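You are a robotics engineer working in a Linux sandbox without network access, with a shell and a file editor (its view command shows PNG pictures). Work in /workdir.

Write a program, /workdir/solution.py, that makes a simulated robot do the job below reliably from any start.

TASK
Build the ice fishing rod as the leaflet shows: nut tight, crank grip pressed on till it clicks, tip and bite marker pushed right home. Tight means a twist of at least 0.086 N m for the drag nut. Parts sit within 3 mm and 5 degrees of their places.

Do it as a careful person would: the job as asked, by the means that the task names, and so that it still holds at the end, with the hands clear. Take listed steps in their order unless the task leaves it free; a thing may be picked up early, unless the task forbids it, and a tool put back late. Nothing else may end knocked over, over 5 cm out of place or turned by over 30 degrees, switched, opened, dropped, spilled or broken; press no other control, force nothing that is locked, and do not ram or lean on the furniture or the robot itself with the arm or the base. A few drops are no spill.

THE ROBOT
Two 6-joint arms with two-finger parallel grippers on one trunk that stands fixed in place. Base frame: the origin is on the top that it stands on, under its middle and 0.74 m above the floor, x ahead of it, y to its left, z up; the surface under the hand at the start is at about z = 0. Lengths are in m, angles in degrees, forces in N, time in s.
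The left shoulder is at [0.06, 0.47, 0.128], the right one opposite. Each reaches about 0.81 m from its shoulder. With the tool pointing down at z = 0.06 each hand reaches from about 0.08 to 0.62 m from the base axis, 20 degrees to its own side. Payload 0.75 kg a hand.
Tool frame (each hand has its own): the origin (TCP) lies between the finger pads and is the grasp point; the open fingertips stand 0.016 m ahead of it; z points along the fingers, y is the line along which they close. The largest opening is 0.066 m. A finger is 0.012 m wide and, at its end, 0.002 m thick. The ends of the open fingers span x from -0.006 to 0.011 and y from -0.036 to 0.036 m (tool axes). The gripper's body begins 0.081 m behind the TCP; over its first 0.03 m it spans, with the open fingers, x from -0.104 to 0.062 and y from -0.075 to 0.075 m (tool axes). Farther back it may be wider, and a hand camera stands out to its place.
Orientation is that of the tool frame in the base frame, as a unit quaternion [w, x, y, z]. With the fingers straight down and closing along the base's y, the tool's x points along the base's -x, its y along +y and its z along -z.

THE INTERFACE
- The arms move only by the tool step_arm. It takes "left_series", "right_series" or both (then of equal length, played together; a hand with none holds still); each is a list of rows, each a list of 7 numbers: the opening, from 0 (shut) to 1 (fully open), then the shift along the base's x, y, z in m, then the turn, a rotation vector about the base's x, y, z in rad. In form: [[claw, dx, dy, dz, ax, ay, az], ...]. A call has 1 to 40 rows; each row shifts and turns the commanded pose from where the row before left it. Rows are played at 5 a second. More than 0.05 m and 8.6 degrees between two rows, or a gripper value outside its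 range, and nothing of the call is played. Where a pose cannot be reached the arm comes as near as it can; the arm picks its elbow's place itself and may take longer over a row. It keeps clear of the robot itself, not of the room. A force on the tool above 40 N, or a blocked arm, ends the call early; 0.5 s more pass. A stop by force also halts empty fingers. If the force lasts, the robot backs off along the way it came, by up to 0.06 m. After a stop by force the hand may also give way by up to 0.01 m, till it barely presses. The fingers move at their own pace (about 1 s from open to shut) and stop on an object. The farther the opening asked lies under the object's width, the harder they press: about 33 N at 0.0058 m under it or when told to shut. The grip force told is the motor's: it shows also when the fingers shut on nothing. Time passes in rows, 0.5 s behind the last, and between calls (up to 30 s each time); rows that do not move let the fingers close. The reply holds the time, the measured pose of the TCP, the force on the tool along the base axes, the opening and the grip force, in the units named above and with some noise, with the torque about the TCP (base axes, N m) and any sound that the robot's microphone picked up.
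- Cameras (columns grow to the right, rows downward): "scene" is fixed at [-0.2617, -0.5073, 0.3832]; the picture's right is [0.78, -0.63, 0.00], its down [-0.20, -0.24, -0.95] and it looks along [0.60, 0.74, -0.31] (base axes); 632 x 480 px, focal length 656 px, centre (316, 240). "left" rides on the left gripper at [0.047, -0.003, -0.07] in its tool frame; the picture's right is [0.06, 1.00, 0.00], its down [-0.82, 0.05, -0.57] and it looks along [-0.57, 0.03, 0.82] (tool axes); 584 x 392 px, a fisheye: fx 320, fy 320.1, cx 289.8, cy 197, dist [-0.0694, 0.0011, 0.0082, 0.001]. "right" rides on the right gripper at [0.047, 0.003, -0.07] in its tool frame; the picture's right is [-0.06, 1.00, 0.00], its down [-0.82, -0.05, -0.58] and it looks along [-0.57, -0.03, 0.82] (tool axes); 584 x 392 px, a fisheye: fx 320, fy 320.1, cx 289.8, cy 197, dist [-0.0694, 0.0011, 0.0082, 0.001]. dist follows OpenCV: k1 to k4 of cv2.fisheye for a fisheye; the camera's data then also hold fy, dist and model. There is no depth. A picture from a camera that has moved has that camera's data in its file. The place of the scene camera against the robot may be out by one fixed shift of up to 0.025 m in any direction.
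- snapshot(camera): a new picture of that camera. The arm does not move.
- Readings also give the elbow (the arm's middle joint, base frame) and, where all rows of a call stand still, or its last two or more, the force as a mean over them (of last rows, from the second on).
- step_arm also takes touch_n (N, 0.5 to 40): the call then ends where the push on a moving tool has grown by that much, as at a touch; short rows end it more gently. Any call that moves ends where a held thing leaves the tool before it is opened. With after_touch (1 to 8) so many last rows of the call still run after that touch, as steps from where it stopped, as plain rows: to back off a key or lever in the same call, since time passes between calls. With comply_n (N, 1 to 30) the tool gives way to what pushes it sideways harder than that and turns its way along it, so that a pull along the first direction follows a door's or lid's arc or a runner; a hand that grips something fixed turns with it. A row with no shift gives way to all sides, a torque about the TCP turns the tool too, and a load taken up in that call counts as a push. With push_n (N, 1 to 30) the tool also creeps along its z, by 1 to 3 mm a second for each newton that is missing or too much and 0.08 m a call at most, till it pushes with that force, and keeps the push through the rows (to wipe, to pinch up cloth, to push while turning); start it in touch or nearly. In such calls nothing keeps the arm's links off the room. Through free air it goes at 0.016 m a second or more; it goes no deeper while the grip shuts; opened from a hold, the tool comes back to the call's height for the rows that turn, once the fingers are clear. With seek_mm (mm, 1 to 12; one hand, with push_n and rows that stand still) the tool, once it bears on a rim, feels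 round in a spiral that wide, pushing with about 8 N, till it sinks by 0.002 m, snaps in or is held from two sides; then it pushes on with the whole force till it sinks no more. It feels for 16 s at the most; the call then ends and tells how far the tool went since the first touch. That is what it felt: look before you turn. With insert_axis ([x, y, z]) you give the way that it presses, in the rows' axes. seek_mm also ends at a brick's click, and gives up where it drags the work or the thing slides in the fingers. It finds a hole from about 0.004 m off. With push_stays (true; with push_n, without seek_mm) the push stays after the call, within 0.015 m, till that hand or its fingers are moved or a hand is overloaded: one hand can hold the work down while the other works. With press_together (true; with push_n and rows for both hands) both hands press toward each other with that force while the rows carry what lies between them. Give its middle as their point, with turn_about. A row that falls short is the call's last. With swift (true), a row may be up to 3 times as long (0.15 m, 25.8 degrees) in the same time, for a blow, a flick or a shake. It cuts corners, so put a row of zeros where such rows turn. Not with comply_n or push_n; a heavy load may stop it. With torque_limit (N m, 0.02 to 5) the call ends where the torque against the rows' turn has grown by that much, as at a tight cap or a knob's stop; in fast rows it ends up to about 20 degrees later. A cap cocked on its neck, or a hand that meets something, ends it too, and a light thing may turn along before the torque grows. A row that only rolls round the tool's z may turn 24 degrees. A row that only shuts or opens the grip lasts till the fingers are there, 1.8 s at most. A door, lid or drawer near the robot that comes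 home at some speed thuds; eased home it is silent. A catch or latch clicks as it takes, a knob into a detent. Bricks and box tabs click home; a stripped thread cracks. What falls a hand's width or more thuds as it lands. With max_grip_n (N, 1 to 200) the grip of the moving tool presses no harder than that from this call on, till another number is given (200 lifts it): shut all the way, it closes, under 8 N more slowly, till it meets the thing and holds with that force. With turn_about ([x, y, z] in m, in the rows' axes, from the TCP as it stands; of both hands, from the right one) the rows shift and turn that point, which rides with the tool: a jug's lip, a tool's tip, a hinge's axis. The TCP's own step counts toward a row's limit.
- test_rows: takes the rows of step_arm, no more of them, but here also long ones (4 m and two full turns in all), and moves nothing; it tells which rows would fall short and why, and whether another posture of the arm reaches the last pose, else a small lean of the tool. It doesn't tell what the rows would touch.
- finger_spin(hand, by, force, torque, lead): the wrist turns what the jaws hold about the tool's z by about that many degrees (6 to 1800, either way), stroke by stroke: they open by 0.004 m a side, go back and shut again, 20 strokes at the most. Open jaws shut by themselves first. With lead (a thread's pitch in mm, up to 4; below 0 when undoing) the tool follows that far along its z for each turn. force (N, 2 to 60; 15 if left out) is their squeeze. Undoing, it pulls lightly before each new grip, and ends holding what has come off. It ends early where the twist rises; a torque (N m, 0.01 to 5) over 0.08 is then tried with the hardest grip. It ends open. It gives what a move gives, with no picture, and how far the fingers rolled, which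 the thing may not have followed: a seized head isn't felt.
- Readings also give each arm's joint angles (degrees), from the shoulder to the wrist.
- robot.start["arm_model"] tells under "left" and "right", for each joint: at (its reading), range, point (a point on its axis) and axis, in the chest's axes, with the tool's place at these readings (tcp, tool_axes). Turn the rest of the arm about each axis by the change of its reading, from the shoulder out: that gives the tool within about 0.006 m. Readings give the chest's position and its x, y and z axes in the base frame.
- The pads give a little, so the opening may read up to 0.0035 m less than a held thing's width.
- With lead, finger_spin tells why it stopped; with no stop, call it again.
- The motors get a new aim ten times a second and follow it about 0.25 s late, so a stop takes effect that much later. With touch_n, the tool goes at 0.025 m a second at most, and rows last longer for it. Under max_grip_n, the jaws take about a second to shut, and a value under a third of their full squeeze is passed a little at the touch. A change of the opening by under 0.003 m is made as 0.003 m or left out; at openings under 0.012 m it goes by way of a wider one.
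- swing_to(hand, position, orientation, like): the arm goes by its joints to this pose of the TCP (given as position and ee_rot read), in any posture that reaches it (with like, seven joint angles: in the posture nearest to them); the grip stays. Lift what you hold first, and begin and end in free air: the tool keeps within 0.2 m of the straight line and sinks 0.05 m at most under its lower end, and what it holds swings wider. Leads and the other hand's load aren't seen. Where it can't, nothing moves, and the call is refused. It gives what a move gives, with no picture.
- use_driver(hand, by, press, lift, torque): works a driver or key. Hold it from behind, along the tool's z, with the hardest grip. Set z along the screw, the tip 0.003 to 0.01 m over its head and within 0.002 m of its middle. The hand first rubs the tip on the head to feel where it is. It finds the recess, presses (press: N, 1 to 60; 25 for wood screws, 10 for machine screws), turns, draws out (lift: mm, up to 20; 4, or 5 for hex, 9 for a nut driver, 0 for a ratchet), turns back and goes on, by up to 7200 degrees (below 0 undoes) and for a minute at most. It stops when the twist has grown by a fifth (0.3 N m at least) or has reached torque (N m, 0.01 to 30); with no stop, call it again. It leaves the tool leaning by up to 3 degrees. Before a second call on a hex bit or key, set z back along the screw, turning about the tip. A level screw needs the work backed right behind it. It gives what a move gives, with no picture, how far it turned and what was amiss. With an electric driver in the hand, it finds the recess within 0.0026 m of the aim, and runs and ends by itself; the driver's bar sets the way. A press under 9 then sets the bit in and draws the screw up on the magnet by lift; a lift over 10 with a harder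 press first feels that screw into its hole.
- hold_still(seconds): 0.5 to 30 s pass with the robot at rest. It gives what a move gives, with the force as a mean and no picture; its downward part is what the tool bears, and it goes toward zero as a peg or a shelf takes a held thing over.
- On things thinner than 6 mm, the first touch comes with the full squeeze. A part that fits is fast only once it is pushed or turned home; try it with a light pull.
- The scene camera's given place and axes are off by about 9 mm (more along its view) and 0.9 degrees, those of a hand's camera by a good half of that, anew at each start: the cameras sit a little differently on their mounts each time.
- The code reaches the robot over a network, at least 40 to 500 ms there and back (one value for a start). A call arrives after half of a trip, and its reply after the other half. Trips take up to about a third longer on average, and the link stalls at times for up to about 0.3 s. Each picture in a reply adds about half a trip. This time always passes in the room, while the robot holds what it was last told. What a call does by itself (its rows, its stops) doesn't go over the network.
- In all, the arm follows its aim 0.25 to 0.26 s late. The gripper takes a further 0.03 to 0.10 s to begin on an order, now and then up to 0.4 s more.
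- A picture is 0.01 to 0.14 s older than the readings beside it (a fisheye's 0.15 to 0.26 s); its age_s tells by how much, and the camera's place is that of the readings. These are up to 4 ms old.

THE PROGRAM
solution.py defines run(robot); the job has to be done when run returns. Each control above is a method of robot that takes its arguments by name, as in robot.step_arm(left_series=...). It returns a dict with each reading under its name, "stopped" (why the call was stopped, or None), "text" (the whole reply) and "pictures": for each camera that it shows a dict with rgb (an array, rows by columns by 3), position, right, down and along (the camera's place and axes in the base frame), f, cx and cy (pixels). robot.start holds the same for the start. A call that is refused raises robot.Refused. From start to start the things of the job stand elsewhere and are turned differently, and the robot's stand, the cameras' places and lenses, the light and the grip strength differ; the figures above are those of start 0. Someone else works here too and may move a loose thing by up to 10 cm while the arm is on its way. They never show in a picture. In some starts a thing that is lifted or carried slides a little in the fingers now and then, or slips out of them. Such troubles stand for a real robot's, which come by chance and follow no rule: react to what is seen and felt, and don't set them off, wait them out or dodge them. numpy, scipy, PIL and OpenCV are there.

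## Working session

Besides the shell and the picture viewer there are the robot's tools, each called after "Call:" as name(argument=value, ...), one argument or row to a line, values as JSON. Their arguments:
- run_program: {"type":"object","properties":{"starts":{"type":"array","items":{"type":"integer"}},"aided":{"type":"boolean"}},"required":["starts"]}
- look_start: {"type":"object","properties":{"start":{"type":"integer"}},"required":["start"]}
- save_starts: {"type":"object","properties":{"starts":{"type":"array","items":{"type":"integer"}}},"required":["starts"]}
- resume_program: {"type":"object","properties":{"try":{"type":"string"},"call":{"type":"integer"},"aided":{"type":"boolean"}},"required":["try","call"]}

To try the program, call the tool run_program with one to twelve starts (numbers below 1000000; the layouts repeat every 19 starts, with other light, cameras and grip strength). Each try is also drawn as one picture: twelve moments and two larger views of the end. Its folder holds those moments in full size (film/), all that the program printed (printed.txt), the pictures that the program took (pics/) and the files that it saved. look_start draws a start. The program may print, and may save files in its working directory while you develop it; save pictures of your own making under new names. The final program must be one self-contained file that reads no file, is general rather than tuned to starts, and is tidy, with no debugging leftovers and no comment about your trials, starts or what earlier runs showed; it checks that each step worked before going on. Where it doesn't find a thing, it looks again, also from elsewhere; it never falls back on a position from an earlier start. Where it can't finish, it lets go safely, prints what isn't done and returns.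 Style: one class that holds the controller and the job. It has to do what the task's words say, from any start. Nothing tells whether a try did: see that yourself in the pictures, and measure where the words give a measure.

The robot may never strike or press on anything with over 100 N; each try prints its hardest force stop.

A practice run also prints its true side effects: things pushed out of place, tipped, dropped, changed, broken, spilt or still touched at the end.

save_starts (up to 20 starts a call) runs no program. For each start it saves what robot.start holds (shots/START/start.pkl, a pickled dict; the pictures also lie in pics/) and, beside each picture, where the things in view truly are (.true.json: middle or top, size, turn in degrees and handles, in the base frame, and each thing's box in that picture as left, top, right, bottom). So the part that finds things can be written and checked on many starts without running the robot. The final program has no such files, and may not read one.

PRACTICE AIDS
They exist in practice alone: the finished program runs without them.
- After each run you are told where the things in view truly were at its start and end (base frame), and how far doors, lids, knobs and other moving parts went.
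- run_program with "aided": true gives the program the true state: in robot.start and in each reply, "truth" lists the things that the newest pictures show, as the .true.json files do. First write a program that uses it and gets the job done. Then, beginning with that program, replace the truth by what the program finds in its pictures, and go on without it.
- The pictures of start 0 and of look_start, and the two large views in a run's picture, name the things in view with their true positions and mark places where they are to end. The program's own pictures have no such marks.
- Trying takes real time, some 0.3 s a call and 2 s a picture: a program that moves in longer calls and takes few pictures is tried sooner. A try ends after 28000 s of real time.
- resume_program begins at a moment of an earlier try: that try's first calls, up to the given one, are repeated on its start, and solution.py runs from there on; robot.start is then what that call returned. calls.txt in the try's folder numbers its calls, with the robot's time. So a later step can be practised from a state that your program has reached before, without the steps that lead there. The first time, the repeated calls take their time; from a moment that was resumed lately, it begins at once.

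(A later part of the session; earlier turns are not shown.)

```bash
cd /workdir; cat src/geo.py src/wrap.py exp/all.py mk.sh lg.sh ld.py ed.py
```

```text
from types import SimpleNamespace as Record

import cv2
import numpy as np
from scipy.ndimage import percentile_filter
from scipy.spatial import ConvexHull
from scipy.spatial.transform import Rotation

MM, DEG = 0.001, np.pi / 180
UP = np.array([0.0, 0.0, 1.0])


# ---------------------------------------------------------------- geometry

def turn(vector):
    return Rotation.from_rotvec(vector).as_matrix()


def turn_vector(matrix):
    return Rotation.from_matrix(matrix).as_rotvec()


def rot_x(angle):
    c, s = np.cos(angle), np.sin(angle)
    return np.array([[1, 0, 0], [0, c, -s], [0, s, c]])


def rot_y(angle):
    c, s = np.cos(angle), np.sin(angle)
    return np.array([[c, 0, s], [0, 1, 0], [-s, 0, c]])


def rot_z(angle):
    c, s = np.cos(angle), np.sin(angle)
    return np.array([[c, -s, 0], [s, c, 0], [0, 0, 1]])


def pose(rotation=np.eye(3), position=(0, 0, 0)):
    frame = np.eye(4)
    frame[:3, :3], frame[:3, 3] = rotation, position
    return frame


def offset(x=0.0, y=0.0, z=0.0):
    return pose(position=(x, y, z))


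def inverse(frame):
    return pose(frame[:3, :3].T, -frame[:3, :3].T @ frame[:3, 3])


def carry(frame, points):
    return np.asarray(points) @ frame[:3, :3].T + frame[:3, 3]


def unit(vectors):
    return vectors / (np.linalg.norm(vectors, axis=-1, keepdims=True) + 1e-12)


def heading(vector):
    return np.arctan2(vector[1], vector[0])


def wrap(angle):
    return (angle + np.pi) % (2 * np.pi) - np.pi


def swing(start, end):
    """The shortest rotation that takes one direction to another."""
    normal = np.cross(start, end)
    return turn(unit(normal) * np.arctan2(np.linalg.norm(normal), np.dot(start, end)))


# ======== dev wrapper
import pickle, os, sys, time, traceback
_log=open('log.txt','w'); _print=print
def print(*a,**k):
    k.pop('file',None); _print(*a,file=_log,**k); _log.flush()
    if a and str(a[0]).startswith(('trouble','Not done','The rod')): _print(*[str(x)[:90] for x in a])
np.set_printoptions(suppress=True, linewidth=220, precision=1)
TRUTH={'handle':'rod handle','cork':'cork washer','spool':'red line spool','brass':'brass washer','nut':'drag nut','crank':'crank grip','tip':'yellow rod tip','marker':'bite marker'}
def truth_frame(name,t):
    c=np.array(t['centre']); R=rot_z(t['yaw']*DEG); z0=t['foot_top_z'][0]
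    if name=='handle': return pose(R,(c+R@[0.033,0,0])*[1,1,0])
    if name=='tip': return pose(R@rot_y(np.pi/2),c-R@[0.1,0,0])
    if name=='marker': return pose(R@rot_y(np.pi/2),c-R@[0.029,0,0])
    if name=='crank': R=R@rot_y(-t['tilt']*DEG); return pose(R,c-R@[0,0,0.0125])
    return pose(R,[c[0],c[1],z0])
class Spy:
    def __init__(s, robot): s.r=robot; s.start=robot.start; s.Refused=robot.Refused; s.n=0; s.truth={}; s.pic=None; s.npic=0
    def __getattr__(s, name):
        f=getattr(s.r,name)
        def g(**k):
            s.n+=1; r=f(**k)
            t=r.get('truth') or []
            if isinstance(t,dict): t=t.get('things',[])
            if name=='snapshot': s.pic=list(r['pictures'].values())[0]; s.npic+=1; s.truth={}
            for x in t: s.truth[x['name']]=x
            extra=[l for l in r['text'].split('\n') if l.strip() and not l.startswith(('t:','left_','right_','chest','left joints','right joints'))]
            if name!='snapshot' and (extra or r['stopped']): print(f'  [{s.n}] {name} !!',r['stopped'],extra)
            return r
        return g
_fit=fit; LAST=[]
def fit(*a,**k):
    r=_fit(*a,**k); LAST.append(r); return r
class Dev(RodBuilder):
    def key(s,part): return [k for k,p in s.parts.items() if p is part][0]
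    def note(s,kind,part,ok):
        k=s.key(part); r=max(LAST,key=lambda r:getattr(r,'merit',r.score)) if LAST else None
        t=s.robot.truth.get(TRUTH[k]); e=''
        if t is not None and part.frame is not None:
            d=difference(s.where(part),truth_frame(k,t),part.middle); e=f'err {d[:3]/MM}'+(f' yaw {d[5]/DEG:.1f}' if k in('handle','tip','marker') else '')
        if r is not None and hasattr(r,'marks'): s.marks.append((k,r.marks.pixels,r.support))
        if ok or kind!='search' and r is not None and r.seen>0.2:
            h=f' in hand {carry(part.frame,part.grip_spot)/MM} axis {part.frame[:3,2]/DEG}' if any(part.carrier is a for a in s.arms) else f' on handle {part.frame[:3,3]/MM} axis {part.frame[:3,2]/DEG}' if part.carrier is not None else ''
            if t is not None and part.carrier is s.handle: h+=f' TRUE z {t["foot_top_z"]} tilt {t["tilt"]}'
            print(f'  [{s.robot.n}] p{s.robot.npic} {kind} {k} {"ok" if ok else "FAIL"} {getattr(r,"merit",r.score):.2f}/{r.seen:.2f} s{getattr(r,"surprise",0):.0f} {e}{h}')
    def flush(s):
        if getattr(s,'shot',None): s.shot['marks']=s.marks; pickle.dump(s.shot,open('p%03d.pkl'%s.shot['n'],'wb'))
        s.shot=None; s.marks=[]
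    def look(s,arm):
        s.flush(); v=super().look(arm)
        s.shot=dict(n=s.robot.npic,call=s.robot.n,pic=s.robot.pic,arm=arm.name,tool=arm.frame,mount=arm.mount,width=arm.width,truth=dict(s.robot.truth),told=arm.told,
                    frames={k:s.where(p) for k,p in s.parts.items() if p.frame is not None},holds=arm.holds and s.key(arm.holds)); return v
    def track(s,part,*a,**k): LAST.clear(); ok=super().track(part,*a,**k); s.note('track',part,ok); return ok
    def search(s,part,*a,**k): LAST.clear(); ok=super().search(part,*a,**k); s.note('search',part,ok); return ok
    def jaws(s,arm,*a,**k): super().jaws(arm,*a,**k); print(f'  [{s.robot.n}] jaws {arm.name} {arm.grip/MM:.0f} -> {arm.width/MM:.1f} force {s.reply[arm.name+"_gripper_force"]}')
    def grip(s,arm,part,*a,**k):
        print('    before grip',s.key(part),carry(inverse(arm.frame)@s.where(part),part.grip_spot)/MM); return super().grip(arm,part,*a,**k)
    def command(s,aims,**o):
        before={a.name:a.told for a in s.arms}; r=super().command(aims,**o)
        for a in s.arms:
            if a.name in aims:
                with open('moves.pkl','ab') as f: pickle.dump(dict(n=s.robot.n,arm=a.name,before=before[a.name],told=a.told,lead=a.lead,play=a.play.copy(),ok=r,rows=len(aims[a.name]),grip=a.grip,w=np.r_[s.reply[a.name+'_force'],s.reply[a.name+'_torque']],holds=a.holds is not None),f)
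        return r
    def take_step(s,step,part):
        super().take_step(step,part); s.tell(s.key(part)); s.checkpoint(s.key(part))
    def recover(s):
        s.checkpoint(f'r{s.robot.n}'); print(traceback.format_exc() if 0 else '',end=''); super().recover()
    def tell(s,*names):
        for k in names:
            t=s.robot.truth.get(TRUTH[k]); print('    TRUE',k,t and (t['centre'],t['foot_top_z'],'yaw',t['yaw'],'tilt',t['tilt']))
    def checkpoint(s,tag):
        s.flush(); d={k:v for k,v in vars(s).items() if k not in('robot','view','reply')}
        pickle.dump(d,open(f'state_{tag}.pkl','wb')); print(f'== checkpoint {tag} call {s.robot.n} t {s.reply["t"]} zero L {s.errors[:6]/DEG} R {s.errors[12:18]/DEG}')
    @classmethod
    def resume(cls,robot,folder,tag):
        s=cls.__new__(cls); vars(s).update(pickle.load(open(f'/workdir/runs/{folder}/state_{tag}.pkl','rb'))); s.robot=Spy(robot); s.view=None; s.clicked=False
        fresh=make_parts()
        for k,p in s.parts.items():
            for a,v in vars(fresh[k]).items():
                if a=='base': p.base=s.parts[JOINTS[k][0]]
                elif a not in('frame','carrier','home','touched') or not hasattr(p,a): setattr(p,a,v)
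        s.read(s.robot.hold_still(seconds=0.5)); return s
def guarded(s,f):
    try: f(s)
    except Exception as e: print(traceback.format_exc()); _print('EXC',repr(e)[:200])
    s.flush(); print('calls',s.robot.n,'pictures',s.robot.npic,'t',s.reply['t'],'cpu',round(time.process_time()))
def run(robot): guarded(Dev(Spy(robot)),lambda s:s.build())
#!/bin/bash
# mk.sh [experiment file]: builds solution.py
cd /workdir
cat src/geo.py src/eng.py src/pal.py src/fit.py src/fing.py src/kin.py src/parts.py src/ctl.py src/job.py > solution.py
if [ -n "$1" ]; then cat src/wrap.py "$1" >> solution.py; fi
python -m py_compile solution.py && wc -l solution.py
#!/bin/bash
# lg.sh RUN [from-checkpoint] [n lines]
f=runs/$1/log.txt
if [ -n "$2" ]; then sed -n "/== checkpoint $2 /,\$p" $f; else cat $f; fi | sed -e "s/ None \[.stops so far[^]]*\]//" | grep -v '!!$' | sed -e 's/; the commanded pose is now the measured one//g' -e 's/ zero L.*//' -e 's/  */ /g' | cut -c1-${4:-170} | head -${3:-60}
import pickle,sys,glob,numpy as np
for f in ('geo','eng','pal','fit','kin'): exec(open(f'src/{f}.py').read())
np.set_printoptions(suppress=True,precision=1,linewidth=200)
f=open(f'runs/{sys.argv[1]}/moves.pkl','rb'); M=[]
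try:
    while 1: M.append(pickle.load(f))
except EOFError: pass
for m in M:
    if int(sys.argv[2])<=m['n']<=int(sys.argv[3]):
        sh=np.array([0.06,0.47 if m['arm']=='left' else -0.47,0.128])
        print(m['n'],m['arm'][0],m['rows'],forward(sh,m['told'])[:3,3]/MM,'J',m['told']/DEG,'lead',m['lead']/DEG,'play',m['play'][:,0]/DEG,'F',m['w'][:3],'' if m['ok'] else 'STOP')
def sub(f,a,b,c=1):
    s=open(f).read(); assert s.count(a)>=1,(f,a); open(f,'w').write(s.replace(a,b) if c==0 else s.replace(a,b,c))
def between(f,a,b,new):
    s=open(f).read(); i=s.index(a); j=s.index(b,i+1) if b else len(s); open(f,'w').write(s[:i]+new+s[j:])
```

```bash
cd /workdir; cat src/eng.py src/pal.py src/fit.py src/fing.py
```

```text
# ---------------------------------------------------------------- shapes

def solid(colour, points):
    """A convex piece: its corners, its faces' planes, and its edges with the faces that meet there."""
    points = np.asarray(points, float)
    hull = ConvexHull(points)
    _, first, face = np.unique(hull.equations.round(5) + 0.0, axis=0, return_index=True, return_inverse=True)
    face = face.ravel()
    own, corner = np.divmod(np.arange(3 * len(face)), 3)
    other = hull.neighbors[own, corner]
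    keep = (own < other) & (face[own] != face[other])
    edges = np.c_[hull.simplices[own, (corner + 1) % 3], hull.simplices[own, (corner + 2) % 3]]
    middle = (points.min(0) + points.max(0)) / 2
    return Record(colour=colour, points=points, planes=hull.equations[first], edges=edges[keep],
                  faces=np.c_[face[own], face[other]][keep], middle=middle,
                  radius=np.linalg.norm(points - middle, axis=1).max())


def lathe(colour, profile, frame=np.eye(4), sides=36):
    """A round piece about the frame's z, from (height, radius) pairs in mm."""
    angles = np.arange(sides) * 2 * np.pi / sides
    points = [(r * np.cos(a), r * np.sin(a), z) for z, r in profile for a in angles]
    return solid(colour, carry(frame, np.array(points) * MM))


def block(colour, low, high, bevel=0.0):
    """A box between two corners in mm, with bevelled edges."""
    middle, half = np.add(low, high) / 2, np.subtract(high, low) / 2
    signs = np.array([(x, y, z) for x in (-1, 1) for y in (-1, 1) for z in (-1, 1)])
    return solid(colour, np.vstack([middle + signs * (half - bevel * (1 - e)) for e in np.eye(3)]) * MM)


def skin(solids, spacing=0.012):
    """Points along the edges of solids, about that far apart."""
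    points = []
    for piece in solids:
        dense = np.vstack([np.linspace(*ends, int(np.linalg.norm(ends[1] - ends[0]) / spacing) + 2)
                           for ends in piece.points[piece.edges]])
        points.append(dense[np.unique((2 * dense / spacing).round(), axis=0, return_index=True)[1]])
    return np.vstack(points)


def distance_to(pieces, points, margins=0.0, limit=0.04):
    """The least distance from points to the (solid, frame) pieces beyond each point's margin, up to a limit."""
    margins = np.broadcast_to(margins, len(points))
    for piece, frame in pieces:
        near = np.linalg.norm(points - carry(frame, piece.middle), axis=1) < piece.radius + limit + margins
        if near.any():
            beyond = carry(inverse(frame), points[near]) @ piece.planes[:, :3].T + piece.planes[:, 3]
            limit = min(limit, (beyond.max(1) - margins[near]).min())
    return limit


# ---------------------------------------------------------------- cameras

def bent(view, angle):
    k, square = view.dist, angle * angle
    return angle * (1 + square * (k[0] + square * (k[1] + square * (k[2] + square * k[3]))))


def to_pixels(view, points):
    local = (points - view.pose[:3, 3]) @ view.pose[:3, :3]
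    aside = np.hypot(local[..., 0], local[..., 1]) + 1e-12
    angle = np.minimum(np.arctan2(aside, local[..., 2]), 1.6)
    return view.centre + view.focal * (bent(view, angle) / aside)[..., None] * local[..., :2]


def to_rays(view, pixels):
    flat = (np.asarray(pixels, float) - view.centre) / view.focal
    table = np.linspace(0, 1.6, 800)
    angle = np.interp(np.linalg.norm(flat, axis=-1), bent(view, table), table)[..., None]
    return np.concatenate([unit(flat) * np.sin(angle), np.cos(angle)], -1) @ view.pose[:3, :3].T


def to_level(view, pixels, height):
    """Where the pixels' rays meet the level plane at that height."""
    rays, eye = to_rays(view, pixels), view.pose[:3, 3]
    return eye + rays * ((height - eye[2]) / np.minimum(rays[..., 2], -0.05))[..., None]


def sample(image, pixels):
    pixels = pixels.astype(np.float32)
    return cv2.remap(image, pixels[..., 0], pixels[..., 1], cv2.INTER_LINEAR, borderMode=cv2.BORDER_REPLICATE)


def first_hit(eye, rays, pieces):
    """For each ray, the number of the first of the (solid, frame) pieces that it meets, or -1, and how far."""
    which, depth = np.full(len(rays), -1), np.full(len(rays), np.inf)
    for number, (piece, frame) in enumerate(pieces):
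        start, ways = carry(inverse(frame), eye), rays @ frame[:3, :3]
        toward = piece.middle - start
        near = np.flatnonzero(toward @ toward - np.maximum(ways @ toward, 0) ** 2 < piece.radius ** 2)
        slope = ways[near] @ piece.planes[:, :3].T
        meet = -(piece.planes[:, :3] @ start + piece.planes[:, 3]) / np.where(slope == 0, 1e-12, slope)
        enter = np.where(slope < 0, meet, 0).max(1)
        hit = (enter < np.where(slope >= 0, meet, np.inf).min(1)) & (enter < depth[near])
        which[near[hit]], depth[near[hit]] = number, enter[hit]
    return which, depth


def outline(view, solids, frame, others=(), count=260):
    """Points on the visible colour borders of a part, with their outward normals in the picture."""
    eye = view.pose[:3, 3]
    local_eye = carry(inverse(frame), eye)
    starts, ends, owners = [], [], []
    for number, piece in enumerate(solids):
        if piece.colour:
            front = piece.planes[:, :3] @ local_eye + piece.planes[:, 3] > 0
            edges = piece.edges[front[piece.faces[:, 0]] != front[piece.faces[:, 1]]]
            starts.append(piece.points[edges[:, 0]])
            ends.append(piece.points[edges[:, 1]])
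            owners.append(np.full(len(edges), number))
    starts, ends, owners = np.vstack(starts), np.vstack(ends), np.concatenate(owners)
    lengths = np.linalg.norm(unit(starts - local_eye) - unit(ends - local_eye), axis=1) * view.focal[0]
    total = np.cumsum(lengths)
    spacing = max(total[-1] / count, 1.5)
    along = np.arange(spacing / 2, total[-1], spacing)
    edge = np.searchsorted(total, along)
    share = ((total[edge] - along) / lengths[edge])[:, None]
    points, owner = ends[edge] + share * (starts[edge] - ends[edge]), owners[edge]
    out = unit(np.cross(starts[edge] - local_eye, ends[edge] - local_eye))
    middles = np.array([piece.middle for piece in solids])[owner]
    out *= np.sign(np.sum(out * (points - middles), 1))[:, None]
    pixels = to_pixels(view, carry(frame, points))
    tangent = unit(to_pixels(view, carry(frame, points + 1e-5 * unit(ends[edge] - starts[edge]))) - pixels)
    normals = tangent[:, ::-1] * (1, -1)
    normals *= np.sign(np.sum(normals * (to_pixels(view, carry(frame, points + 1e-5 * out)) - pixels), 1))[:, None]
    pieces = [(piece, frame) for piece in solids] + list(others)
    colours = np.array([piece.colour or '' for piece, _ in pieces] + ['open'])
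    inner, _ = first_hit(eye, to_rays(view, pixels - 1.5 * normals), pieces)
    outer, behind = first_hit(eye, to_rays(view, pixels + 1.5 * normals), pieces)
    distance = np.linalg.norm(points - local_eye, axis=1)
    keep = (colours[inner] == colours[owner]) & (inner < len(solids)) & (colours[outer] != colours[owner])
    keep &= (behind > distance - MM) & (colours[outer] != '')
    wanted = colours[owner[keep]]
    keep &= sample(view.depth, pixels[None])[0] > np.where(colours[owner] == 'black', 8.9, distance + MM)
    return Record(points=points[keep], pixels=pixels[keep], normals=normals[keep], owner=owner[keep],
                  inside=colours[owner[keep]], outside=colours[outer[keep]], wanted=wanted)
CONTRAST = np.array([[0.33, 1.0, 0.0], [0.34, -1.0, -1.0], [0.33, 0.0, 1.0]])
FAINT = 0.015
SHADING = np.array([0.0, -0.18, 0.16])
PALETTE = {  # usual tone and its spread
    'green': ((-0.85, -0.44, -0.21), (0.55, 0.14, 0.08)),
    'red': ((-0.7, 0.92, 0.0), (0.6, 0.24, 0.09)),
    'black': ((-1.45, 0.1, 0.02), (0.36, 0.15, 0.11)),
    'cork': ((-0.4, 0.2, -0.29), (0.45, 0.045, 0.06)),
    'brass': ((-0.9, 0.29, -0.88), (0.55, 0.075, 0.15)),
    'yellow': ((-0.3, 0.1, -0.8), (0.5, 0.065, 0.18)),
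    'orange': ((-0.65, 0.66, -0.78), (0.5, 0.1, 0.18)),
    'white': ((-0.1, 0.04, -0.02), (0.65, 0.06, 0.06)),
}


# ---------------------------------------------------------------- seeing

def tones(rgb):
    """Log brightness, and log red and blue against green."""
    logs = np.log(np.maximum(rgb, 0) + 0.06)
    return np.stack([logs.mean(-1), logs[..., 0] - logs[..., 1], logs[..., 2] - logs[..., 1]], -1)


def unlike(colour, tone):
    """How far tones lie from a colour of the palette, in its spreads; in shade colours are warmer and vary more."""
    usual, spread = PALETTE[colour]
    light = (tone[..., :1] - usual[0]) * (colour != 'black')
    return np.linalg.norm((tone - usual - light * SHADING) / spread / (1 - np.minimum(light, 0) * (0, 0.7, 0.7)), axis=-1)


def borders_on(colour, own, beyond):
    """How well two tones pass for that colour and for something else next to it, from 0 to 1."""
    near = unlike(colour, own)
    if colour == 'white':
        stands_out = np.clip(0.7 + (own - beyond)[..., 0] / 0.15, 0.6, 1)
    else:
        stands_out = np.clip(0.15 + (unlike(colour, beyond) - near) / 0.8, 0.05, 1)
    return np.exp(-0.5 * np.maximum(near - 2, 0) ** 2) * stands_out


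def make_view(picture, frame):
    """A picture with its camera, its colours balanced on the table top."""
    rgb = cv2.GaussianBlur(picture['rgb'].astype(np.float32) / 255, (0, 0), 0.6)
    some = rgb[::3, ::3].reshape(-1, 3)
    light, red, blue = tones(some).T
    plain = (light > np.percentile(light, 95) - 0.55) & (red < 0.22) & (red > -0.1) & (blue > -0.3)
    white = np.median(some[plain] if plain.sum() > 100 else some, axis=0)
    view = Record(rgb=rgb / white, pose=frame, dist=picture['dist'], centre=np.array([picture['cx'], picture['cy']]),
                  focal=np.array([picture['f'], picture['fy']]), maps={})
    rows, columns = np.indices(rgb.shape[:2])
    inside = np.hypot(columns - view.centre[0], rows - view.centre[1]) < 0.95 * view.focal[0]
    view.free = np.pad(inside[3:-3, 3:-3], 3).astype(np.float32)
    view.depth = 9 * view.free
    return view


def clearness(marks, inner, outer, step):
    """How much like their colour borders the marks look, from the colours on either side and the step between."""
    fits, known = np.ones(inner.shape[:2]), np.isin(marks.inside, [*PALETTE, 'end'])
    sides = tones(inner), tones(outer)
    for colour in PALETTE:
        for rows, (own, beyond) in ((marks.inside == colour, sides), ((marks.outside == colour) & ~known, sides[::-1])):
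            if rows.any():
                fits[rows] = borders_on(colour, own[rows], beyond[rows])
    slope = np.linalg.norm(step @ CONTRAST, axis=-1) / np.sqrt((inner + outer).mean(-1) / 2 + 0.15)
    return fits * slope ** 2 / (slope ** 2 + FAINT ** 2), slope


def find_borders(view, marks, reach):
    """Look along each mark's normal for its colour border: how far out it lies, and how clear it is."""
    steps = np.arange(-reach - 3, reach + 3.01, 0.5)
    line = marks.pixels[:, None] + steps[:, None] * marks.normals[:, None]
    aside = (marks.normals[:, ::-1] * (1, -1))[:, None]
    colours = sum(sample(view.rgb, line + k * aside) for k in (-1, 0, 1)) / 3
    clear, slope = clearness(marks, (colours[:, :-12] + colours[:, 2:-10]) / 2, (colours[:, 10:-2] + colours[:, 12:]) / 2,
                             colours[:, 7:-5] - colours[:, 5:-7])
    peak = np.zeros(slope.shape, bool)
    peak[:, 1:-1] = (slope[:, 1:-1] >= slope[:, :-2]) & (slope[:, 1:-1] > slope[:, 2:])
    clear *= peak
    best = np.argmax(clear * np.sqrt(slope) / (1 + 0.5 * (steps[6:-6] / reach) ** 2), 1).clip(1, slope.shape[1] - 2)
    rows = np.arange(len(best))
    before, at, after = (slope[rows, best + k] for k in (-1, 0, 1))
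    between = np.clip((before - after) / (2 * (before - 2 * at + after) - 1e-9), -1, 1)
    return steps[6:-6][best] + 0.5 * between, clear[rows, best]


def pixel_slopes(view, marks, frame, centre):
    """How far each mark moves along its normal with a shift of the part and a turn about the centre."""
    points = carry(frame, marks.points)
    moved = np.stack([to_pixels(view, points + 1e-6 * e) for e in np.eye(3)], 1) - to_pixels(view, points)[:, None]
    slopes = np.sum(moved * marks.normals[:, None], -1) / 1e-6
    return np.c_[slopes, np.cross(points - centre, slopes)]


def change(frame, step, centre):
    """The frame turned about the centre and shifted."""
    rotation = turn(step[3:])
    return pose(rotation, centre + step[:3] - rotation @ centre) @ frame


def difference(frame, other, middle):
    """The shift of the part's middle and the turn that lead from the other frame to this one."""
    return np.r_[carry(frame, middle) - carry(other, middle), turn_vector(frame[:3, :3] @ other[:3, :3].T)]


def fit(view, part, frame, prior, firmness, others=(), reaches=(8, 5, 3, 2, 2)):
    """Move a part's frame till its outline lies on the picture's borders, held by a prior of that information."""
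    for reach in reaches:
        marks = outline(view, part.solids, frame, others)
        if len(marks.points) < 12:
            return Record(frame=frame, score=0.0, seen=0.0, information=np.zeros((6, 6)))
        gaps, clear = find_borders(view, marks, reach)
        centre = carry(frame, part.middle)
        slopes = pixel_slopes(view, marks, frame, centre)
        drift, step = difference(frame, prior, part.middle), np.zeros(6)
        for width in np.geomspace(reach, max(0.25 * reach, 0.7), 5):
            weights = clear / (1 + ((gaps - slopes @ step) / width) ** 2) ** 2 / (0.6 + 0.35 * reach) ** 2
            information = slopes.T @ (weights[:, None] * slopes)
            step = np.linalg.solve(information + firmness, slopes.T @ (weights * gaps) - firmness @ drift)
        frame = change(frame, step, centre)
    support = clear * np.exp(-0.5 * (gaps - slopes @ step) ** 2)
    return Record(frame=frame, score=support.mean(), seen=len(gaps) / len(marks.wanted), information=information,
                  pull=firmness @ (drift + step), marks=marks, support=support)


def firm(shift, tilt, spin, axis=UP, rise=None):
    """The information of a prior from its spreads: across and along an axis, against and about it."""
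    along = np.outer(axis, axis)
    information = np.zeros((6, 6))
    information[:3, :3] = (np.eye(3) - along) / shift ** 2 + along / (rise or shift) ** 2
    information[3:, 3:] = (np.eye(3) - along) / tilt ** 2 + along / spin ** 2
    return information


# ---------------------------------------------------------------- the hands

OPENING = 0.066


def finger_solids(width, colour=None):
    """Both fingers at that opening in the tool frame: the tapered ends, then the knuckles."""
    end = [(x, y, 16) for x in (-1.2, 8.7) for y in (0, 1.6)] + [(x, y, -14) for x in (-12.1, 14.4) for y in (3, 15.6)]
    knuckle = [(x, y, -14) for x in (-12, 15) for y in (3, 16)] + [(x, y, -34) for x in (-19, 24) for y in (5, 44)]
    knuckle += [(x, y, -62) for x in (-26, 30) for y in (7, 52)]
    return [solid(shade, (np.array(points) + (0, width / 2 / MM, 0)) * (1, side, 1) * MM)
            for points, shade in ((end, colour), (knuckle, None)) for side in (-1, 1)]


def hand_shape(width):
    """The hand at that opening: its solids, points on them, and the room that each point is to keep."""
    fingers = finger_solids(width)
    body = [block(None, (-38, -75, -115), (38, 75, -81)), block(None, (25, -22, -110), (62, 22, -64)),
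            block(None, (-108, -28, -160), (-20, 28, -88)), block(None, (-45, -45, -230), (45, 45, -115))]
    groups = [(skin(fingers[:2], 0.005), MM), (skin(fingers[2:]), 4 * MM), (skin(body, 0.016), 8 * MM)]
    return Record(solids=fingers + body, points=np.vstack([points for points, _ in groups]),
                  margins=np.concatenate([np.full(len(points), margin) for points, margin in groups]))


def pointing(position, yaw, lean=0.0, side=0.0):
    """A tool pose with the fingers down and the camera toward the yaw; a positive lean dips the camera's side."""
    return pose(rot_z(yaw) @ np.diag([1.0, -1.0, -1.0]) @ rot_x(side) @ rot_y(-lean), position)


def mask_fingers(view, width, tool):
    """Note in a view which pixels the fingers cover, with a margin, and how far off they are there."""
    rows, columns = view.free.shape
    grid = np.stack(np.meshgrid(np.arange(0.5, columns, 2), np.arange(0.5, rows, 2)), -1)
    pieces = [(piece, tool) for piece in finger_solids(width)]
    _, depth = first_hit(view.pose[:3, 3], to_rays(view, grid.reshape(-1, 2)), pieces)
    depth = cv2.resize(np.minimum(depth, 9).reshape(grid.shape[:2]), (columns, rows), interpolation=cv2.INTER_NEAREST)
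    view.depth = (cv2.erode(depth, np.ones((7, 7), np.uint8)) * view.free).astype(np.float32)
    view.free = (view.depth > 1).astype(np.float32)
```

```bash
cd /workdir; ls runs/029_start3 | head -20; ls runs/029_start3 | wc -l; du -sh runs; ./lg.sh 029_start3 nut 140 200
```

```text
calls.txt
film.png
log.txt
moves.pkl
p001.pkl
p002.pkl
p003.pkl
p004.pkl
p005.pkl
p006.pkl
p007.pkl
p008.pkl
p009.pkl
p010.pkl
p011.pkl
p012.pkl
p013.pkl
p014.pkl
p015.pkl
p016.pkl
119
1.2G	runs
== checkpoint nut call 338 t 534.8
 [343] p47 track handle ok 0.74/0.82 s0 err [ 6.3 2.3 -0. ] yaw 0.6
 [343] p47 track spool ok 0.98/1.00 s1 err [ 5.8 2.5 -0.2] on handle [ 0.2 0.2 10.8] axis [ 0.8 0.1 57.3] TRUE z [0.011, 0.036] tilt 0
 seam 14.25 0.084
 [348] p48 track crank ok 0.88/1.00 s13 err [0.4 5.1 0.6]
 seam 11.5 0.069
 [351] p49 track crank ok 0.73/1.00 s1 err [0.5 5.1 0.3]
 seam 11.5 0.069
 [354] p50 track crank ok 0.70/1.00 s0 err [0. 5.1 0.7]
 seam 12.0 0.09
 [358] p51 track crank ok 0.67/1.00 s0 err [-0.2 5.2 1.5]
 before grip crank [ 3.3 0.6 11.9]
 [364] jaws left 0 -> 11.5 force 29.9
 [367] p52 track crank ok 0.64/0.68 s4 err [1.3 6. 2.6] in hand [ 5.1 0.1 10.1] axis [ 51.2 0.4 -25.7]
 [370] jaws left 20 -> 19.6 force 0.0
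 seam 13.25 0.052
 [373] p53 track crank ok 0.74/1.00 s2 err [8.4 2.4 2.4]
 seam 11.5 0.094
 [377] p54 track crank ok 0.84/1.00 s2 err [7.1 1.9 0.8]
 hole 0.02832073 0.0491741
 [380] p55 track crank ok 0.77/1.00 s0 err [6.7 1.8 0.6]
 hole -0.008134723 0.03129065
 [391] p56 track crank ok 0.73/1.00 s0 err [6.5 1.6 0.6]
 before grip crank [ 4.7 0.4 12.9]
 [398] jaws right 0 -> 11.5 force 29.8
 [401] p57 track crank ok 0.81/0.71 s1 err [ 7.1 2.4 -0.1] in hand [ 4.8 -0.1 13.6] axis [ 39.4 0.2 -41.6]
 [404] p58 track crank ok 0.84/0.75 s1 err [3.8 2.6 0.1] in hand [ 5. -0.1 13.4] axis [ 39.2 0.2 -41.8]
 [404] p58 track handle ok 0.78/0.47 s1 err [5.3 2.1 0. ] yaw 0.8
 [404] p58 track spool ok 0.96/0.63 s0 err [ 4.6 2.5 -0.3] on handle [ 0.1 0.2 10.7] axis [ 0.9 0. 57.3] TRUE z [0.011, 0.036] tilt 0
 [412] p59 track crank ok 0.81/0.75 s1 err [ 5. 2.2 -0.5] in hand [ 5.1 -0. 13.2] axis [ 39.2 0.1 -41.8]
 [412] p59 track handle ok 0.76/0.42 s1 err [5.4 2.7 0. ] yaw 0.7
 [412] p59 track spool ok 0.91/0.69 s1 err [ 4.9 1.9 -0.3] on handle [ 0.1 0.3 10.7] axis [ 0.9 -0.1 57.3] TRUE z [0.011, 0.036] tilt 0
 feed crank grip left 10.0 at [-1.2 1.3 10.1] [2.3, 2.5, 6.9]
 feed crank grip left 9.9 at [-0.7 3. 10. ] [6.4, 2.0, 12.7]
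 feed crank grip left 9.9 at [-1.3 0.4 10. ] [-4.5, -8.8, 10.0]
 feed crank grip left 1.6 at [-1.2 -1.3 1.7] [-7.5, -12.9, 13.3]
 [434] step_arm !! None ['the right tool went since the first touch: [0.0001, -0.0006, -0.0054]']
 press 20 5.280637580122788 False
 [435] step_arm !! None ['the right tool went since the first touch: [0.0005, -0.0001, -0.0029]']
 press 28 2.9254881332974323 False
 [436] jaws right 18 -> 17.0 force 0.1
 [439] p60 track handle ok 0.67/0.32 s1 err [ 3.1 3.3 -0. ] yaw -0.8
 [439] p60 track crank FAIL 0.32/1.00 s0 err [-29.5 14.1 30.9] on handle [22.6 0. 14. ] axis [-0. 0. 57.3]
trouble: the crank grip is not seen on its pin
== checkpoint r439 call 439 t 733.3
 [441] jaws right 27 -> 27.4 force 0.0
 [443] jaws left 30 -> 29.7 force 0.1
 [449] p61 track handle ok 0.87/0.64 s2 err [5. 2.3 0. ] yaw 1.5
 [452] p62 track handle ok 0.91/0.56 s1 err [5.3 2.8 0. ] yaw 1.5
 [455] p63 track handle ok 0.85/0.52 s1 err [5. 3. 0.] yaw 1.5
 [459] p64 track handle ok 0.78/0.49 s1 err [4.9 3.1 0. ] yaw 1.5
 before grip handle [-37.7 -0.7 27.6]
 [462] jaws left 0 -> 23.0 force 30.5
 [465] p65 track handle ok 0.76/0.40 s0 err [ 5.5 3.6 25.8] yaw 1.1 in hand [-38.1 -0.1 26.7] axis [ 0.4 0.2 -57.3]
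 [468] jaws left 31 -> 31.1 force 0.2
 [471] p66 track handle ok 0.89/0.52 s0 err [4.8 1.7 0. ] yaw 1.2
 [472] step_arm !! None ["left hand out of reach, approached as far as the arm can: row 31 (row 31: the arm would meet the robot's body; short by 0.014 m and 0.0 degrees)"]
trouble: the left arm was stopped: out of reach
== checkpoint r472 call 472 t 798.3
 [474] jaws right 37 -> 37.3 force 0.0
 [476] jaws left 66 -> 66.0 force 0.1
 [483] p67 track handle ok 0.82/0.99 s0 err [4.4 1.1 0. ] yaw 1.2
 [489] p68 track handle ok 0.90/0.68 s0 err [4.6 1.4 0. ] yaw 1.2
 [492] p69 track handle ok 0.90/0.52 s1 err [4.4 1.6 0.1] yaw 1.2
 [495] p70 track handle ok 0.83/0.48 s0 err [4.4 1.6 0.1] yaw 1.2
 before grip handle [-37.6 -0.5 27.8]
 [500] jaws left 0 -> 23.0 force 30.3
 [503] p71 track handle ok 0.78/0.40 s0 err [ 4.7 1.8 27. ] yaw 1.4 in hand [-38.4 -0.1 28.1] axis [ 0.1 0. -57.3]
 [506] jaws left 31 -> 31.1 force 0.1
 [509] p72 track handle ok 0.87/0.53 s0 err [4.2 3.5 0. ] yaw 1.2
 [512] p73 track spool ok 0.96/0.81 s0 err [ 4.3 3.3 -0.2] on handle [ 0.1 0.3 10.8] axis [ 1. -0.1 57.3] TRUE z [0.011, 0.036] tilt 0
 [516] p74 track spool ok 0.94/1.00 s0 err [ 4. 3.5 -0.2] on handle [ 0.1 0.3 10.8] axis [ 0.9 -0.2 57.3] TRUE z [0.011, 0.036] tilt 0
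 [520] p75 track handle ok 0.87/0.81 s1 err [4. 3.3 0.1] yaw 1.0
 [520] p75 track spool ok 0.94/1.00 s2 err [ 4.2 3.5 -0.3] on handle [-0.1 0.3 10.6] axis [ 0.9 -0.2 57.3] TRUE z [0.011, 0.036] tilt 0
 [530] p78 track handle ok 0.92/0.58 s1 err [4. 3.2 0.1] yaw 1.0
 [533] p79 track handle ok 0.82/0.72 s3 err [4.1 3.2 0. ] yaw 1.0
 [540] p81 track handle ok 0.90/0.49 s0 err [3.9 3.2 0. ] yaw 0.9
 [540] p81 track tip ok 0.91/0.64 s0 err [ 6.6 3.7 -0. ] yaw 1.3
 [540] p81 track marker ok 0.95/1.00 s0 err [ 6.2 3.5 -0. ] yaw 1.1
 [543] p82 track tip ok 0.97/1.00 s1 err [ 6.4 3.7 -0. ] yaw 1.2
 [543] p82 track marker ok 0.95/0.59 s0 err [ 6.1 3.6 -0. ] yaw 1.0
 [546] p83 track handle ok 0.82/0.79 s0 err [ 3.8 3. -0. ] yaw 0.8
 seam 10.75 0.001
 [546] p83 track crank ok 0.81/1.00 s0 err [5.1 0.2 3.1]
 [546] p83 search crank ok 0.81/1.00 s0 err [5.1 0.2 3.1]
 [546] p83 track tip ok 0.98/0.60 s0 err [ 6.4 3.9 -0. ] yaw 1.2
 seam 11.75 0.119
 [549] p84 track crank ok 0.87/1.00 s1 err [5.8 2.6 0.4]
 seam 11.5 0.204
 [552] p85 track crank ok 0.84/1.00 s0 err [ 5.9 3.2 -0.3]
 seam 15.5 -0.022
 [558] p86 track crank ok 0.74/1.00 s0 err [ 5.9 3.3 -0.4]
 before grip crank [ 3.2 0.5 11.3]
 [562] jaws right 0 -> 11.5 force 30.3
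 [565] p87 track crank ok 0.84/0.60 s0 err [ 5.8 4.1 -0.7] in hand [ 2.1 0. 11. ] axis [57.3 -0.6 -0.6]
 [568] jaws right 20 -> 19.3 force 0.1
 seam 11.5 0.036
 [571] p88 track crank ok 0.81/1.00 s1 err [5.3 2.7 1.1]
 seam 11.5 0.112
 [574] p89 track crank ok 0.84/1.00 s0 err [5.2 2.6 1. ]
 hole 0.00705564 0.020492554
 [577] p90 track crank ok 0.75/1.00 s0 err [6.2 3.2 0.3]
 hole 0.010993004 0.034453392
 [582] p91 track crank ok 0.71/1.00 s1 err [5.7 2.9 0.5]
 before grip crank [ 4.5 -0.2 13.2]
 [589] jaws right 0 -> 11.7 force 30.1
 [592] p92 track crank ok 0.80/0.74 s0 err [ 6.3 2.8 -0.2] in hand [ 3.8 -0.1 13.4] axis [ 37.2 0.1 -43.6]
 [595] p93 track crank ok 0.82/0.74 s1 err [4.2 3.7 0.5] in hand [ 4. -0.1 13.1] axis [ 37.3 0.2 -43.5]
 [595] p93 track handle ok 0.88/0.64 s0 err [ 3.4 3.2 -0. ] yaw 0.6
 [595] p93 track spool ok 0.90/0.61 s1 err [ 3.8 3.4 -0.3] on handle [-0.2 0.2 10.7] axis [ 0.9 -0.2 57.3] TRUE z [0.011, 0.036] tilt 0
 [603] p94 track crank ok 0.80/0.75 s1 err [4.7 3.4 0.7] in hand [ 4.1 -0.1 12.9] axis [ 37.3 0.2 -43.5]
 [603] p94 track handle ok 0.90/0.65 s0 err [ 3.4 3.1 -0. ] yaw 0.6
 [603] p94 track spool ok 0.97/0.66 s1 err [ 3.8 3.4 -0.2] on handle [-0.2 0.2 10.9] axis [ 0.8 -0.2 57.3] TRUE z [0.011, 0.036] tilt 0
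 feed crank grip left 1.6 at [-0.2 1. 1.6] [1.2, -3.5, 7.5]
 [615] step_arm !! None ['the right tool went since the first touch: [0.0003, 0.0004, -0.0005]']
 press 20 0.638069966396343 False
 [616] step_arm !! None ['the right tool went since the first touch: [0.0002, 0.0002, -0.0004]']
 press 28 0.43191505799061725 False
 [617] jaws right 18 -> 17.7 force 0.0
 [620] p95 track handle ok 0.86/0.73 s1 err [ 3.4 3.1 -0. ] yaw 0.8
 [620] p95 track crank ok 0.83/1.00 s0 err [ 4.2 3.3 -0.7] on handle [22.5 -0.1 14.9] axis [-0.2 0.2 57.3]
 [622] jaws right 0 -> 0.0 force 23.4
 [627] step_arm !! None ['the right tool went since the first touch: [-0.0001, -0.0002, -0.0002]']
trouble: the crank grip has not clicked
== checkpoint r628 call 628 t 1127.0
 [630] jaws right 10 -> 9.9 force 0.1
 [632] jaws left 66 -> 66.0 force 0.1
 [638] p96 track handle ok 0.79/0.93 s1 err [4.3 2.9 0. ] yaw 1.2
 [641] p97 track spool ok 0.88/0.88 s1 err [ 3.5 2.4 -0.1] on handle [-0.2 0.3 10.9] axis [ 0.5 -0.6 57.3] TRUE z [0.011, 0.036] tilt 0
 [641] p97 track crank ok 0.77/1.00 s1 err [4.4 2.6 2.7] on handle [22.8 -0.3 18.1] axis [-0.8 2.8 57.2]
 [643] jaws left 0 -> 0.0 force 21.1
 [651] step_arm !! None ['the left tool went since the first touch: [0.0, 0.0001, 0.0]']
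trouble: the crank grip has not clicked
== checkpoint r652 call 652 t 1192.0
 [654] jaws right 20 -> 20.0 force 0.1
 [656] jaws left 10 -> 9.9 force 0.1
 [661] p98 track handle ok 0.74/0.44 s0 err [4.3 2.8 0. ] yaw 1.3
 [664] p99 track spool ok 0.96/0.88 s0 err [ 3.6 3.1 -0. ] on handle [-0.2 0.3 11. ] axis [ 0.4 -0.6 57.3] TRUE z [0.011, 0.036] tilt 0
 [664] p99 track crank ok 0.76/1.00 s2 err [4.7 2.8 3.5] on handle [23.3 2.1 18.8] axis [-1.3 -3.2 57.2]
 [666] jaws left 0 -> 0.0 force 21.2
```

```bash
cd /workdir; for s in 0 1 2 3 4 5; do echo == $s; grep -n -E "feed crank|press |heard|snap|click|first touch" runs/029_start$s/log.txt | cut -c1-200; done; grep -l "press" runs/02[0-8]*/log.txt
```

```text
== 0
170:   feed crank grip left -0.6 at [ 0.9 -0.4 -0.7] [-3.8, -11.7, 5.6]
171:  [426] step_arm !! stopped in row 10 (right hand): it sank and bears again, or is held from two sides; the commanded pose is now the measured one ['the right tool went since the first touch: [0.0
172:   press 20 2.3981788638355037 True
== 1
448:   feed crank grip left 8.6 at [-1.3  0.4  8.7] [-1.5, 0.1, 8.6]
453:   feed crank grip left -0.1 at [-0.6 -0.2 -0. ] [-2.3, 2.5, 6.8]
454:  [732] step_arm !! None ['the right tool went since the first touch: [0.0001, 0.0002, -0.0012]', 'stops so far: 4, the hardest at 50 N']
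455:   press 20 1.2827293758103098 False
456:  [733] step_arm !! None ['the right tool went since the first touch: [0.0001, 0.0004, -0.0003]', 'stops so far: 4, the hardest at 50 N']
457:   press 28 0.39931759263883704 False
== 2
168:   feed crank grip left 10.6 at [-2.   0.2 10.6] [1.1, 2.1, 8.6]
169:   feed crank grip left 10.8 at [-1.3  3.  10.8] [-2.8, 0.5, 8.0]
170:   feed crank grip left 1.5 at [-0.2 -0.   1.5] [-1.1, 9.6, 7.6]
171:  [418] step_arm !! stopped in row 10 (left hand): it sank and bears again, or is held from two sides; the commanded pose is now the measured one ['the left tool went since the first touch: [0.0, 
172:   press 20 1.7790638495890077 True
== 3
171:   feed crank grip left 10.0 at [-1.2  1.3 10.1] [2.3, 2.5, 6.9]
172:   feed crank grip left 9.9 at [-0.7  3.  10. ] [6.4, 2.0, 12.7]
173:   feed crank grip left 9.9 at [-1.3  0.4 10. ] [-4.5, -8.8, 10.0]
174:   feed crank grip left 1.6 at [-1.2 -1.3  1.7] [-7.5, -12.9, 13.3]
175:  [434] step_arm !! None ['the right tool went since the first touch: [0.0001, -0.0006, -0.0054]']
176:   press 20 5.280637580122788 False
177:  [435] step_arm !! None ['the right tool went since the first touch: [0.0005, -0.0001, -0.0029]']
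178:   press 28 2.9254881332974323 False
252:   feed crank grip left 1.6 at [-0.2  1.   1.6] [1.2, -3.5, 7.5]
253:  [615] step_arm !! None ['the right tool went since the first touch: [0.0003, 0.0004, -0.0005]']
254:   press 20 0.638069966396343 False
255:  [616] step_arm !! None ['the right tool went since the first touch: [0.0002, 0.0002, -0.0004]']
256:   press 28 0.43191505799061725 False
261:  [627] step_arm !! None ['the right tool went since the first touch: [-0.0001, -0.0002, -0.0002]']
262:trouble: the crank grip has not clicked
270:  [651] step_arm !! None ['the left tool went since the first touch: [0.0, 0.0001, 0.0]']
271:trouble: the crank grip has not clicked
279:  [673] step_arm !! None ['the left tool went since the first touch: [0.0, 0.0, 0.0]']
280:trouble: the crank grip has not clicked
288:  [693] step_arm !! None ['the left tool went since the first touch: [-0.0005, 0.0009, 0.0001]']
289:trouble: the crank grip has not clicked
== 4
== 5
177:   feed crank grip left 1.8 at [-0.6 -0.   1.8] [-8.6, 11.4, 7.4]
178:  [411] step_arm !! stopped in row 10 (left hand): it sank and bears again, or is held from two sides; the commanded pose is now the measured one ['the left tool went since the first touch: [-0.00
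179:   press 20 1.703547054476895 True
runs/022_start6/log.txt
```

```bash
cd /workdir; python ld.py 029_start3 603 630; sed -n 612,628p runs/029_start3/calls.txt | cut -c1-250
```

```text
604 r 1 [227.6 -18.   58.7] J [54.4 38.1 83.4 46.6 60.8 76.2] lead [-0.3 -0.5 -0.8  1.4  0.4  0.2] play [-0.1 -1.9 -0.3  1.5 -0.   0. ] F [-6.2 -6.3  1.4] 
605 r 1 [228.  -18.2  57.3] J [54.3 38.4 83.3 46.7 60.8 76. ] lead [-0.2 -0.7 -0.7  1.4  0.3  0.4] play [-0.1 -1.8 -0.3  1.4  0.1  0.2] F [-7.8 -9.6  0.8] 
606 r 1 [226.6 -19.9  55.8] J [54.3 38.3 83.9 47.  60.8 75.8] lead [ 0.2 -0.7 -0.4  1.1  0.4  0.6] play [-0.1 -1.8 -0.3  1.4  0.1  0.2] F [ 0.2 -0.5  2.5] 
607 r 1 [227.4 -17.9  56.4] J [54.4 38.6 83.2 46.7 61.  76.5] lead [ 0.  -0.9 -0.6  1.4  0.2 -0.1] play [-0.1 -1.8 -0.5  1.4  0.1  0.2] F [ -8.2 -10.7  -0.2] 
608 r 1 [227.3 -17.9  53.8] J [54.5 38.8 83.2 46.6 60.8 76.3] lead [ 0.  -0.9  0.2  1.5 -0.4 -0. ] play [-0.1 -1.9 -0.4  1.4  0.1  0.2] F [-0.3 -4.5  4.3] 
609 r 1 [228.2 -17.4  51.9] J [54.4 39.  83.3 46.7 60.3 76.4] lead [-0.3 -0.9  0.4  1.7 -0.4 -0.5] play [-0.1 -1.9 -0.3  1.4 -0.1  0.2] F [ 0.4 -1.3  4.1] 
610 r 1 [228.3 -16.6  50.1] J [54.4 39.3 83.2 47.  60.2 76. ] lead [-0.3 -1.   0.6  1.7 -0.5 -0.6] play [-0.1 -2.  -0.2  1.5 -0.1 -0.1] F [1.7 2.4 5.4] 
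611 r 1 [227.9 -17.6  48.7] J [54.4 39.3 83.6 47.1 60.  75.7] lead [-0.3 -1.   0.5  1.8 -0.5 -0.7] play [-0.1 -2.  -0.   1.6 -0.1 -0.2] F [2.7 3.2 4.6] 
612 r 1 [227.6 -17.9  46.3] J [54.4 39.5 83.8 47.3 59.7 75.3] lead [-0.3 -0.9  0.4  1.7 -0.3 -0.6] play [-0.1 -2.   0.   1.6 -0.1 -0.3] F [2.5 2.9 5.1] 
613 r 1 [227.7 -17.5  46.1] J [54.3 39.5 84.1 47.9 59.5 74.5] lead [-0.2 -0.7  0.3  1.3 -0.3 -0.2] play [-0.1 -2.   0.   1.6 -0.1 -0.4] F [1.7 2.1 7.8] 
614 r 1 [227.8 -17.4  46. ] J [54.3 39.5 84.  47.9 59.5 74.5] lead [ 0.2 -0.6 -0.5  0.9  0.3  0.3] play [-0.1 -1.9 -0.   1.4 -0.1 -0.2] F [ 1.2 -3.5  7.5] 
617 r 1 [228.  -20.1  36.8] J [54.1 40.2 84.9 48.5 58.6 73.1] lead [ 0.  -0.6 -0.3  1.   0.1 -0.1] play [0. 0. 0. 0. 0. 0.] F [2.2 2.5 4.5] 
618 r 3 [235.7 -38.3  33.8] J [52.3 39.9 85.4 45.7 61.2 73.3] lead [-0.  -2.9  0.1  1.3 -0.   0.8] play [0. 0. 0. 0. 0. 0.] F [ 6.9 12.8 -5.3] 
621 r 16 [225.2 -10.5  77. ] J [70.7 41.7 63.6 -1.2 75.9 -3.3] lead [ 0.2  0.9 -3.2  0.6  2.7  0.1] play [ 0.2 -1.6 -0.3  1.4 -0.3  0.5] F [1.8 3.9 6.5] 
622 r 1 [225.5 -11.1  75.2] J [70.7 41.8 63.9 -1.3 75.7 -3.4] lead [ 0.2  0.9 -3.4  0.7  2.9  0.3] play [ 0.1 -0.6 -2.6  1.1  2.1  0.5] F [1.7 3.6 5.1] 
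623 r 1 [227.7  -8.9  68. ] J [70.5 43.2 63.  -1.4 75.8 -3.6] lead [-0.   1.4 -4.2  0.5  3.2  0.5] play [ 0.1 -0.6 -2.6  1.1  2.1  0.5] F [ -8.3 -17.1   2.8] 
624 r 1 [228.3  -8.2  68.5] J [70.7 43.6 62.1 -1.8 76.6 -3.3] lead [ 0.2  1.3 -4.5  0.5  3.6  0.8] play [ 0.1 -0.3 -3.4  0.7  2.9  0.5] F [ -6.1 -17.2  -1. ] 
625 r 1 [229.1  -7.5  75. ] J [70.7 42.9 62.  -2.  76.7 -2.9] lead [-0.2 -1.3 -4.3  0.6  3.5  0.3] play [ 0.1 -0.3 -3.6  0.6  3.1  0.5] F [ 0.7  5.  -5.1] 
626 r 1 [229.1  -8.1  68.3] J [70.7 43.7 62.1 -1.9 76.6 -3.1] lead [-0.2  1.4 -4.6  0.9  3.9 -0.1] play [ 0.  -0.  -3.6  0.6  3.1  0.5] F [-1.7 -4.6  3.2] 
628 r 2 [228.6  -9.2  75.3] J [70.6 43.4 61.1 -1.7 78.3 -3.2] lead [-0.1 -2.4 -1.4 -0.   0.8 -0.1] play [0. 0. 0. 0. 0. 0.] F [-0.3 -3.6 -6.6] 
630 r 1 [228.9  -9.4  75.6] J [70.6 43.5 61.  -1.8 78.5 -3.2] lead [-0.1 -2.4 -1.3  0.1  0.6 -0. ] play [0. 0. 0. 0. 0. 0.] F [-2.8 -5.8 -1.4] 
612 1056.0 s step_arm
613 1057.0 s step_arm
614 1058.0 s step_arm
615 1075.3 s step_arm
616 1092.3 s step_arm
617 1093.5 s step_arm
618 1094.8 s step_arm
619 1096.2 s hold_still
620 1096.5 s snapshot
621 1103.0 s step_arm
622 1104.2 s step_arm
623 1105.2 s step_arm
624 1106.2 s step_arm
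625 1107.2 s step_arm
626 1108.2 s step_arm
627 1125.8 s step_arm
628 1127.0 s step_arm
```

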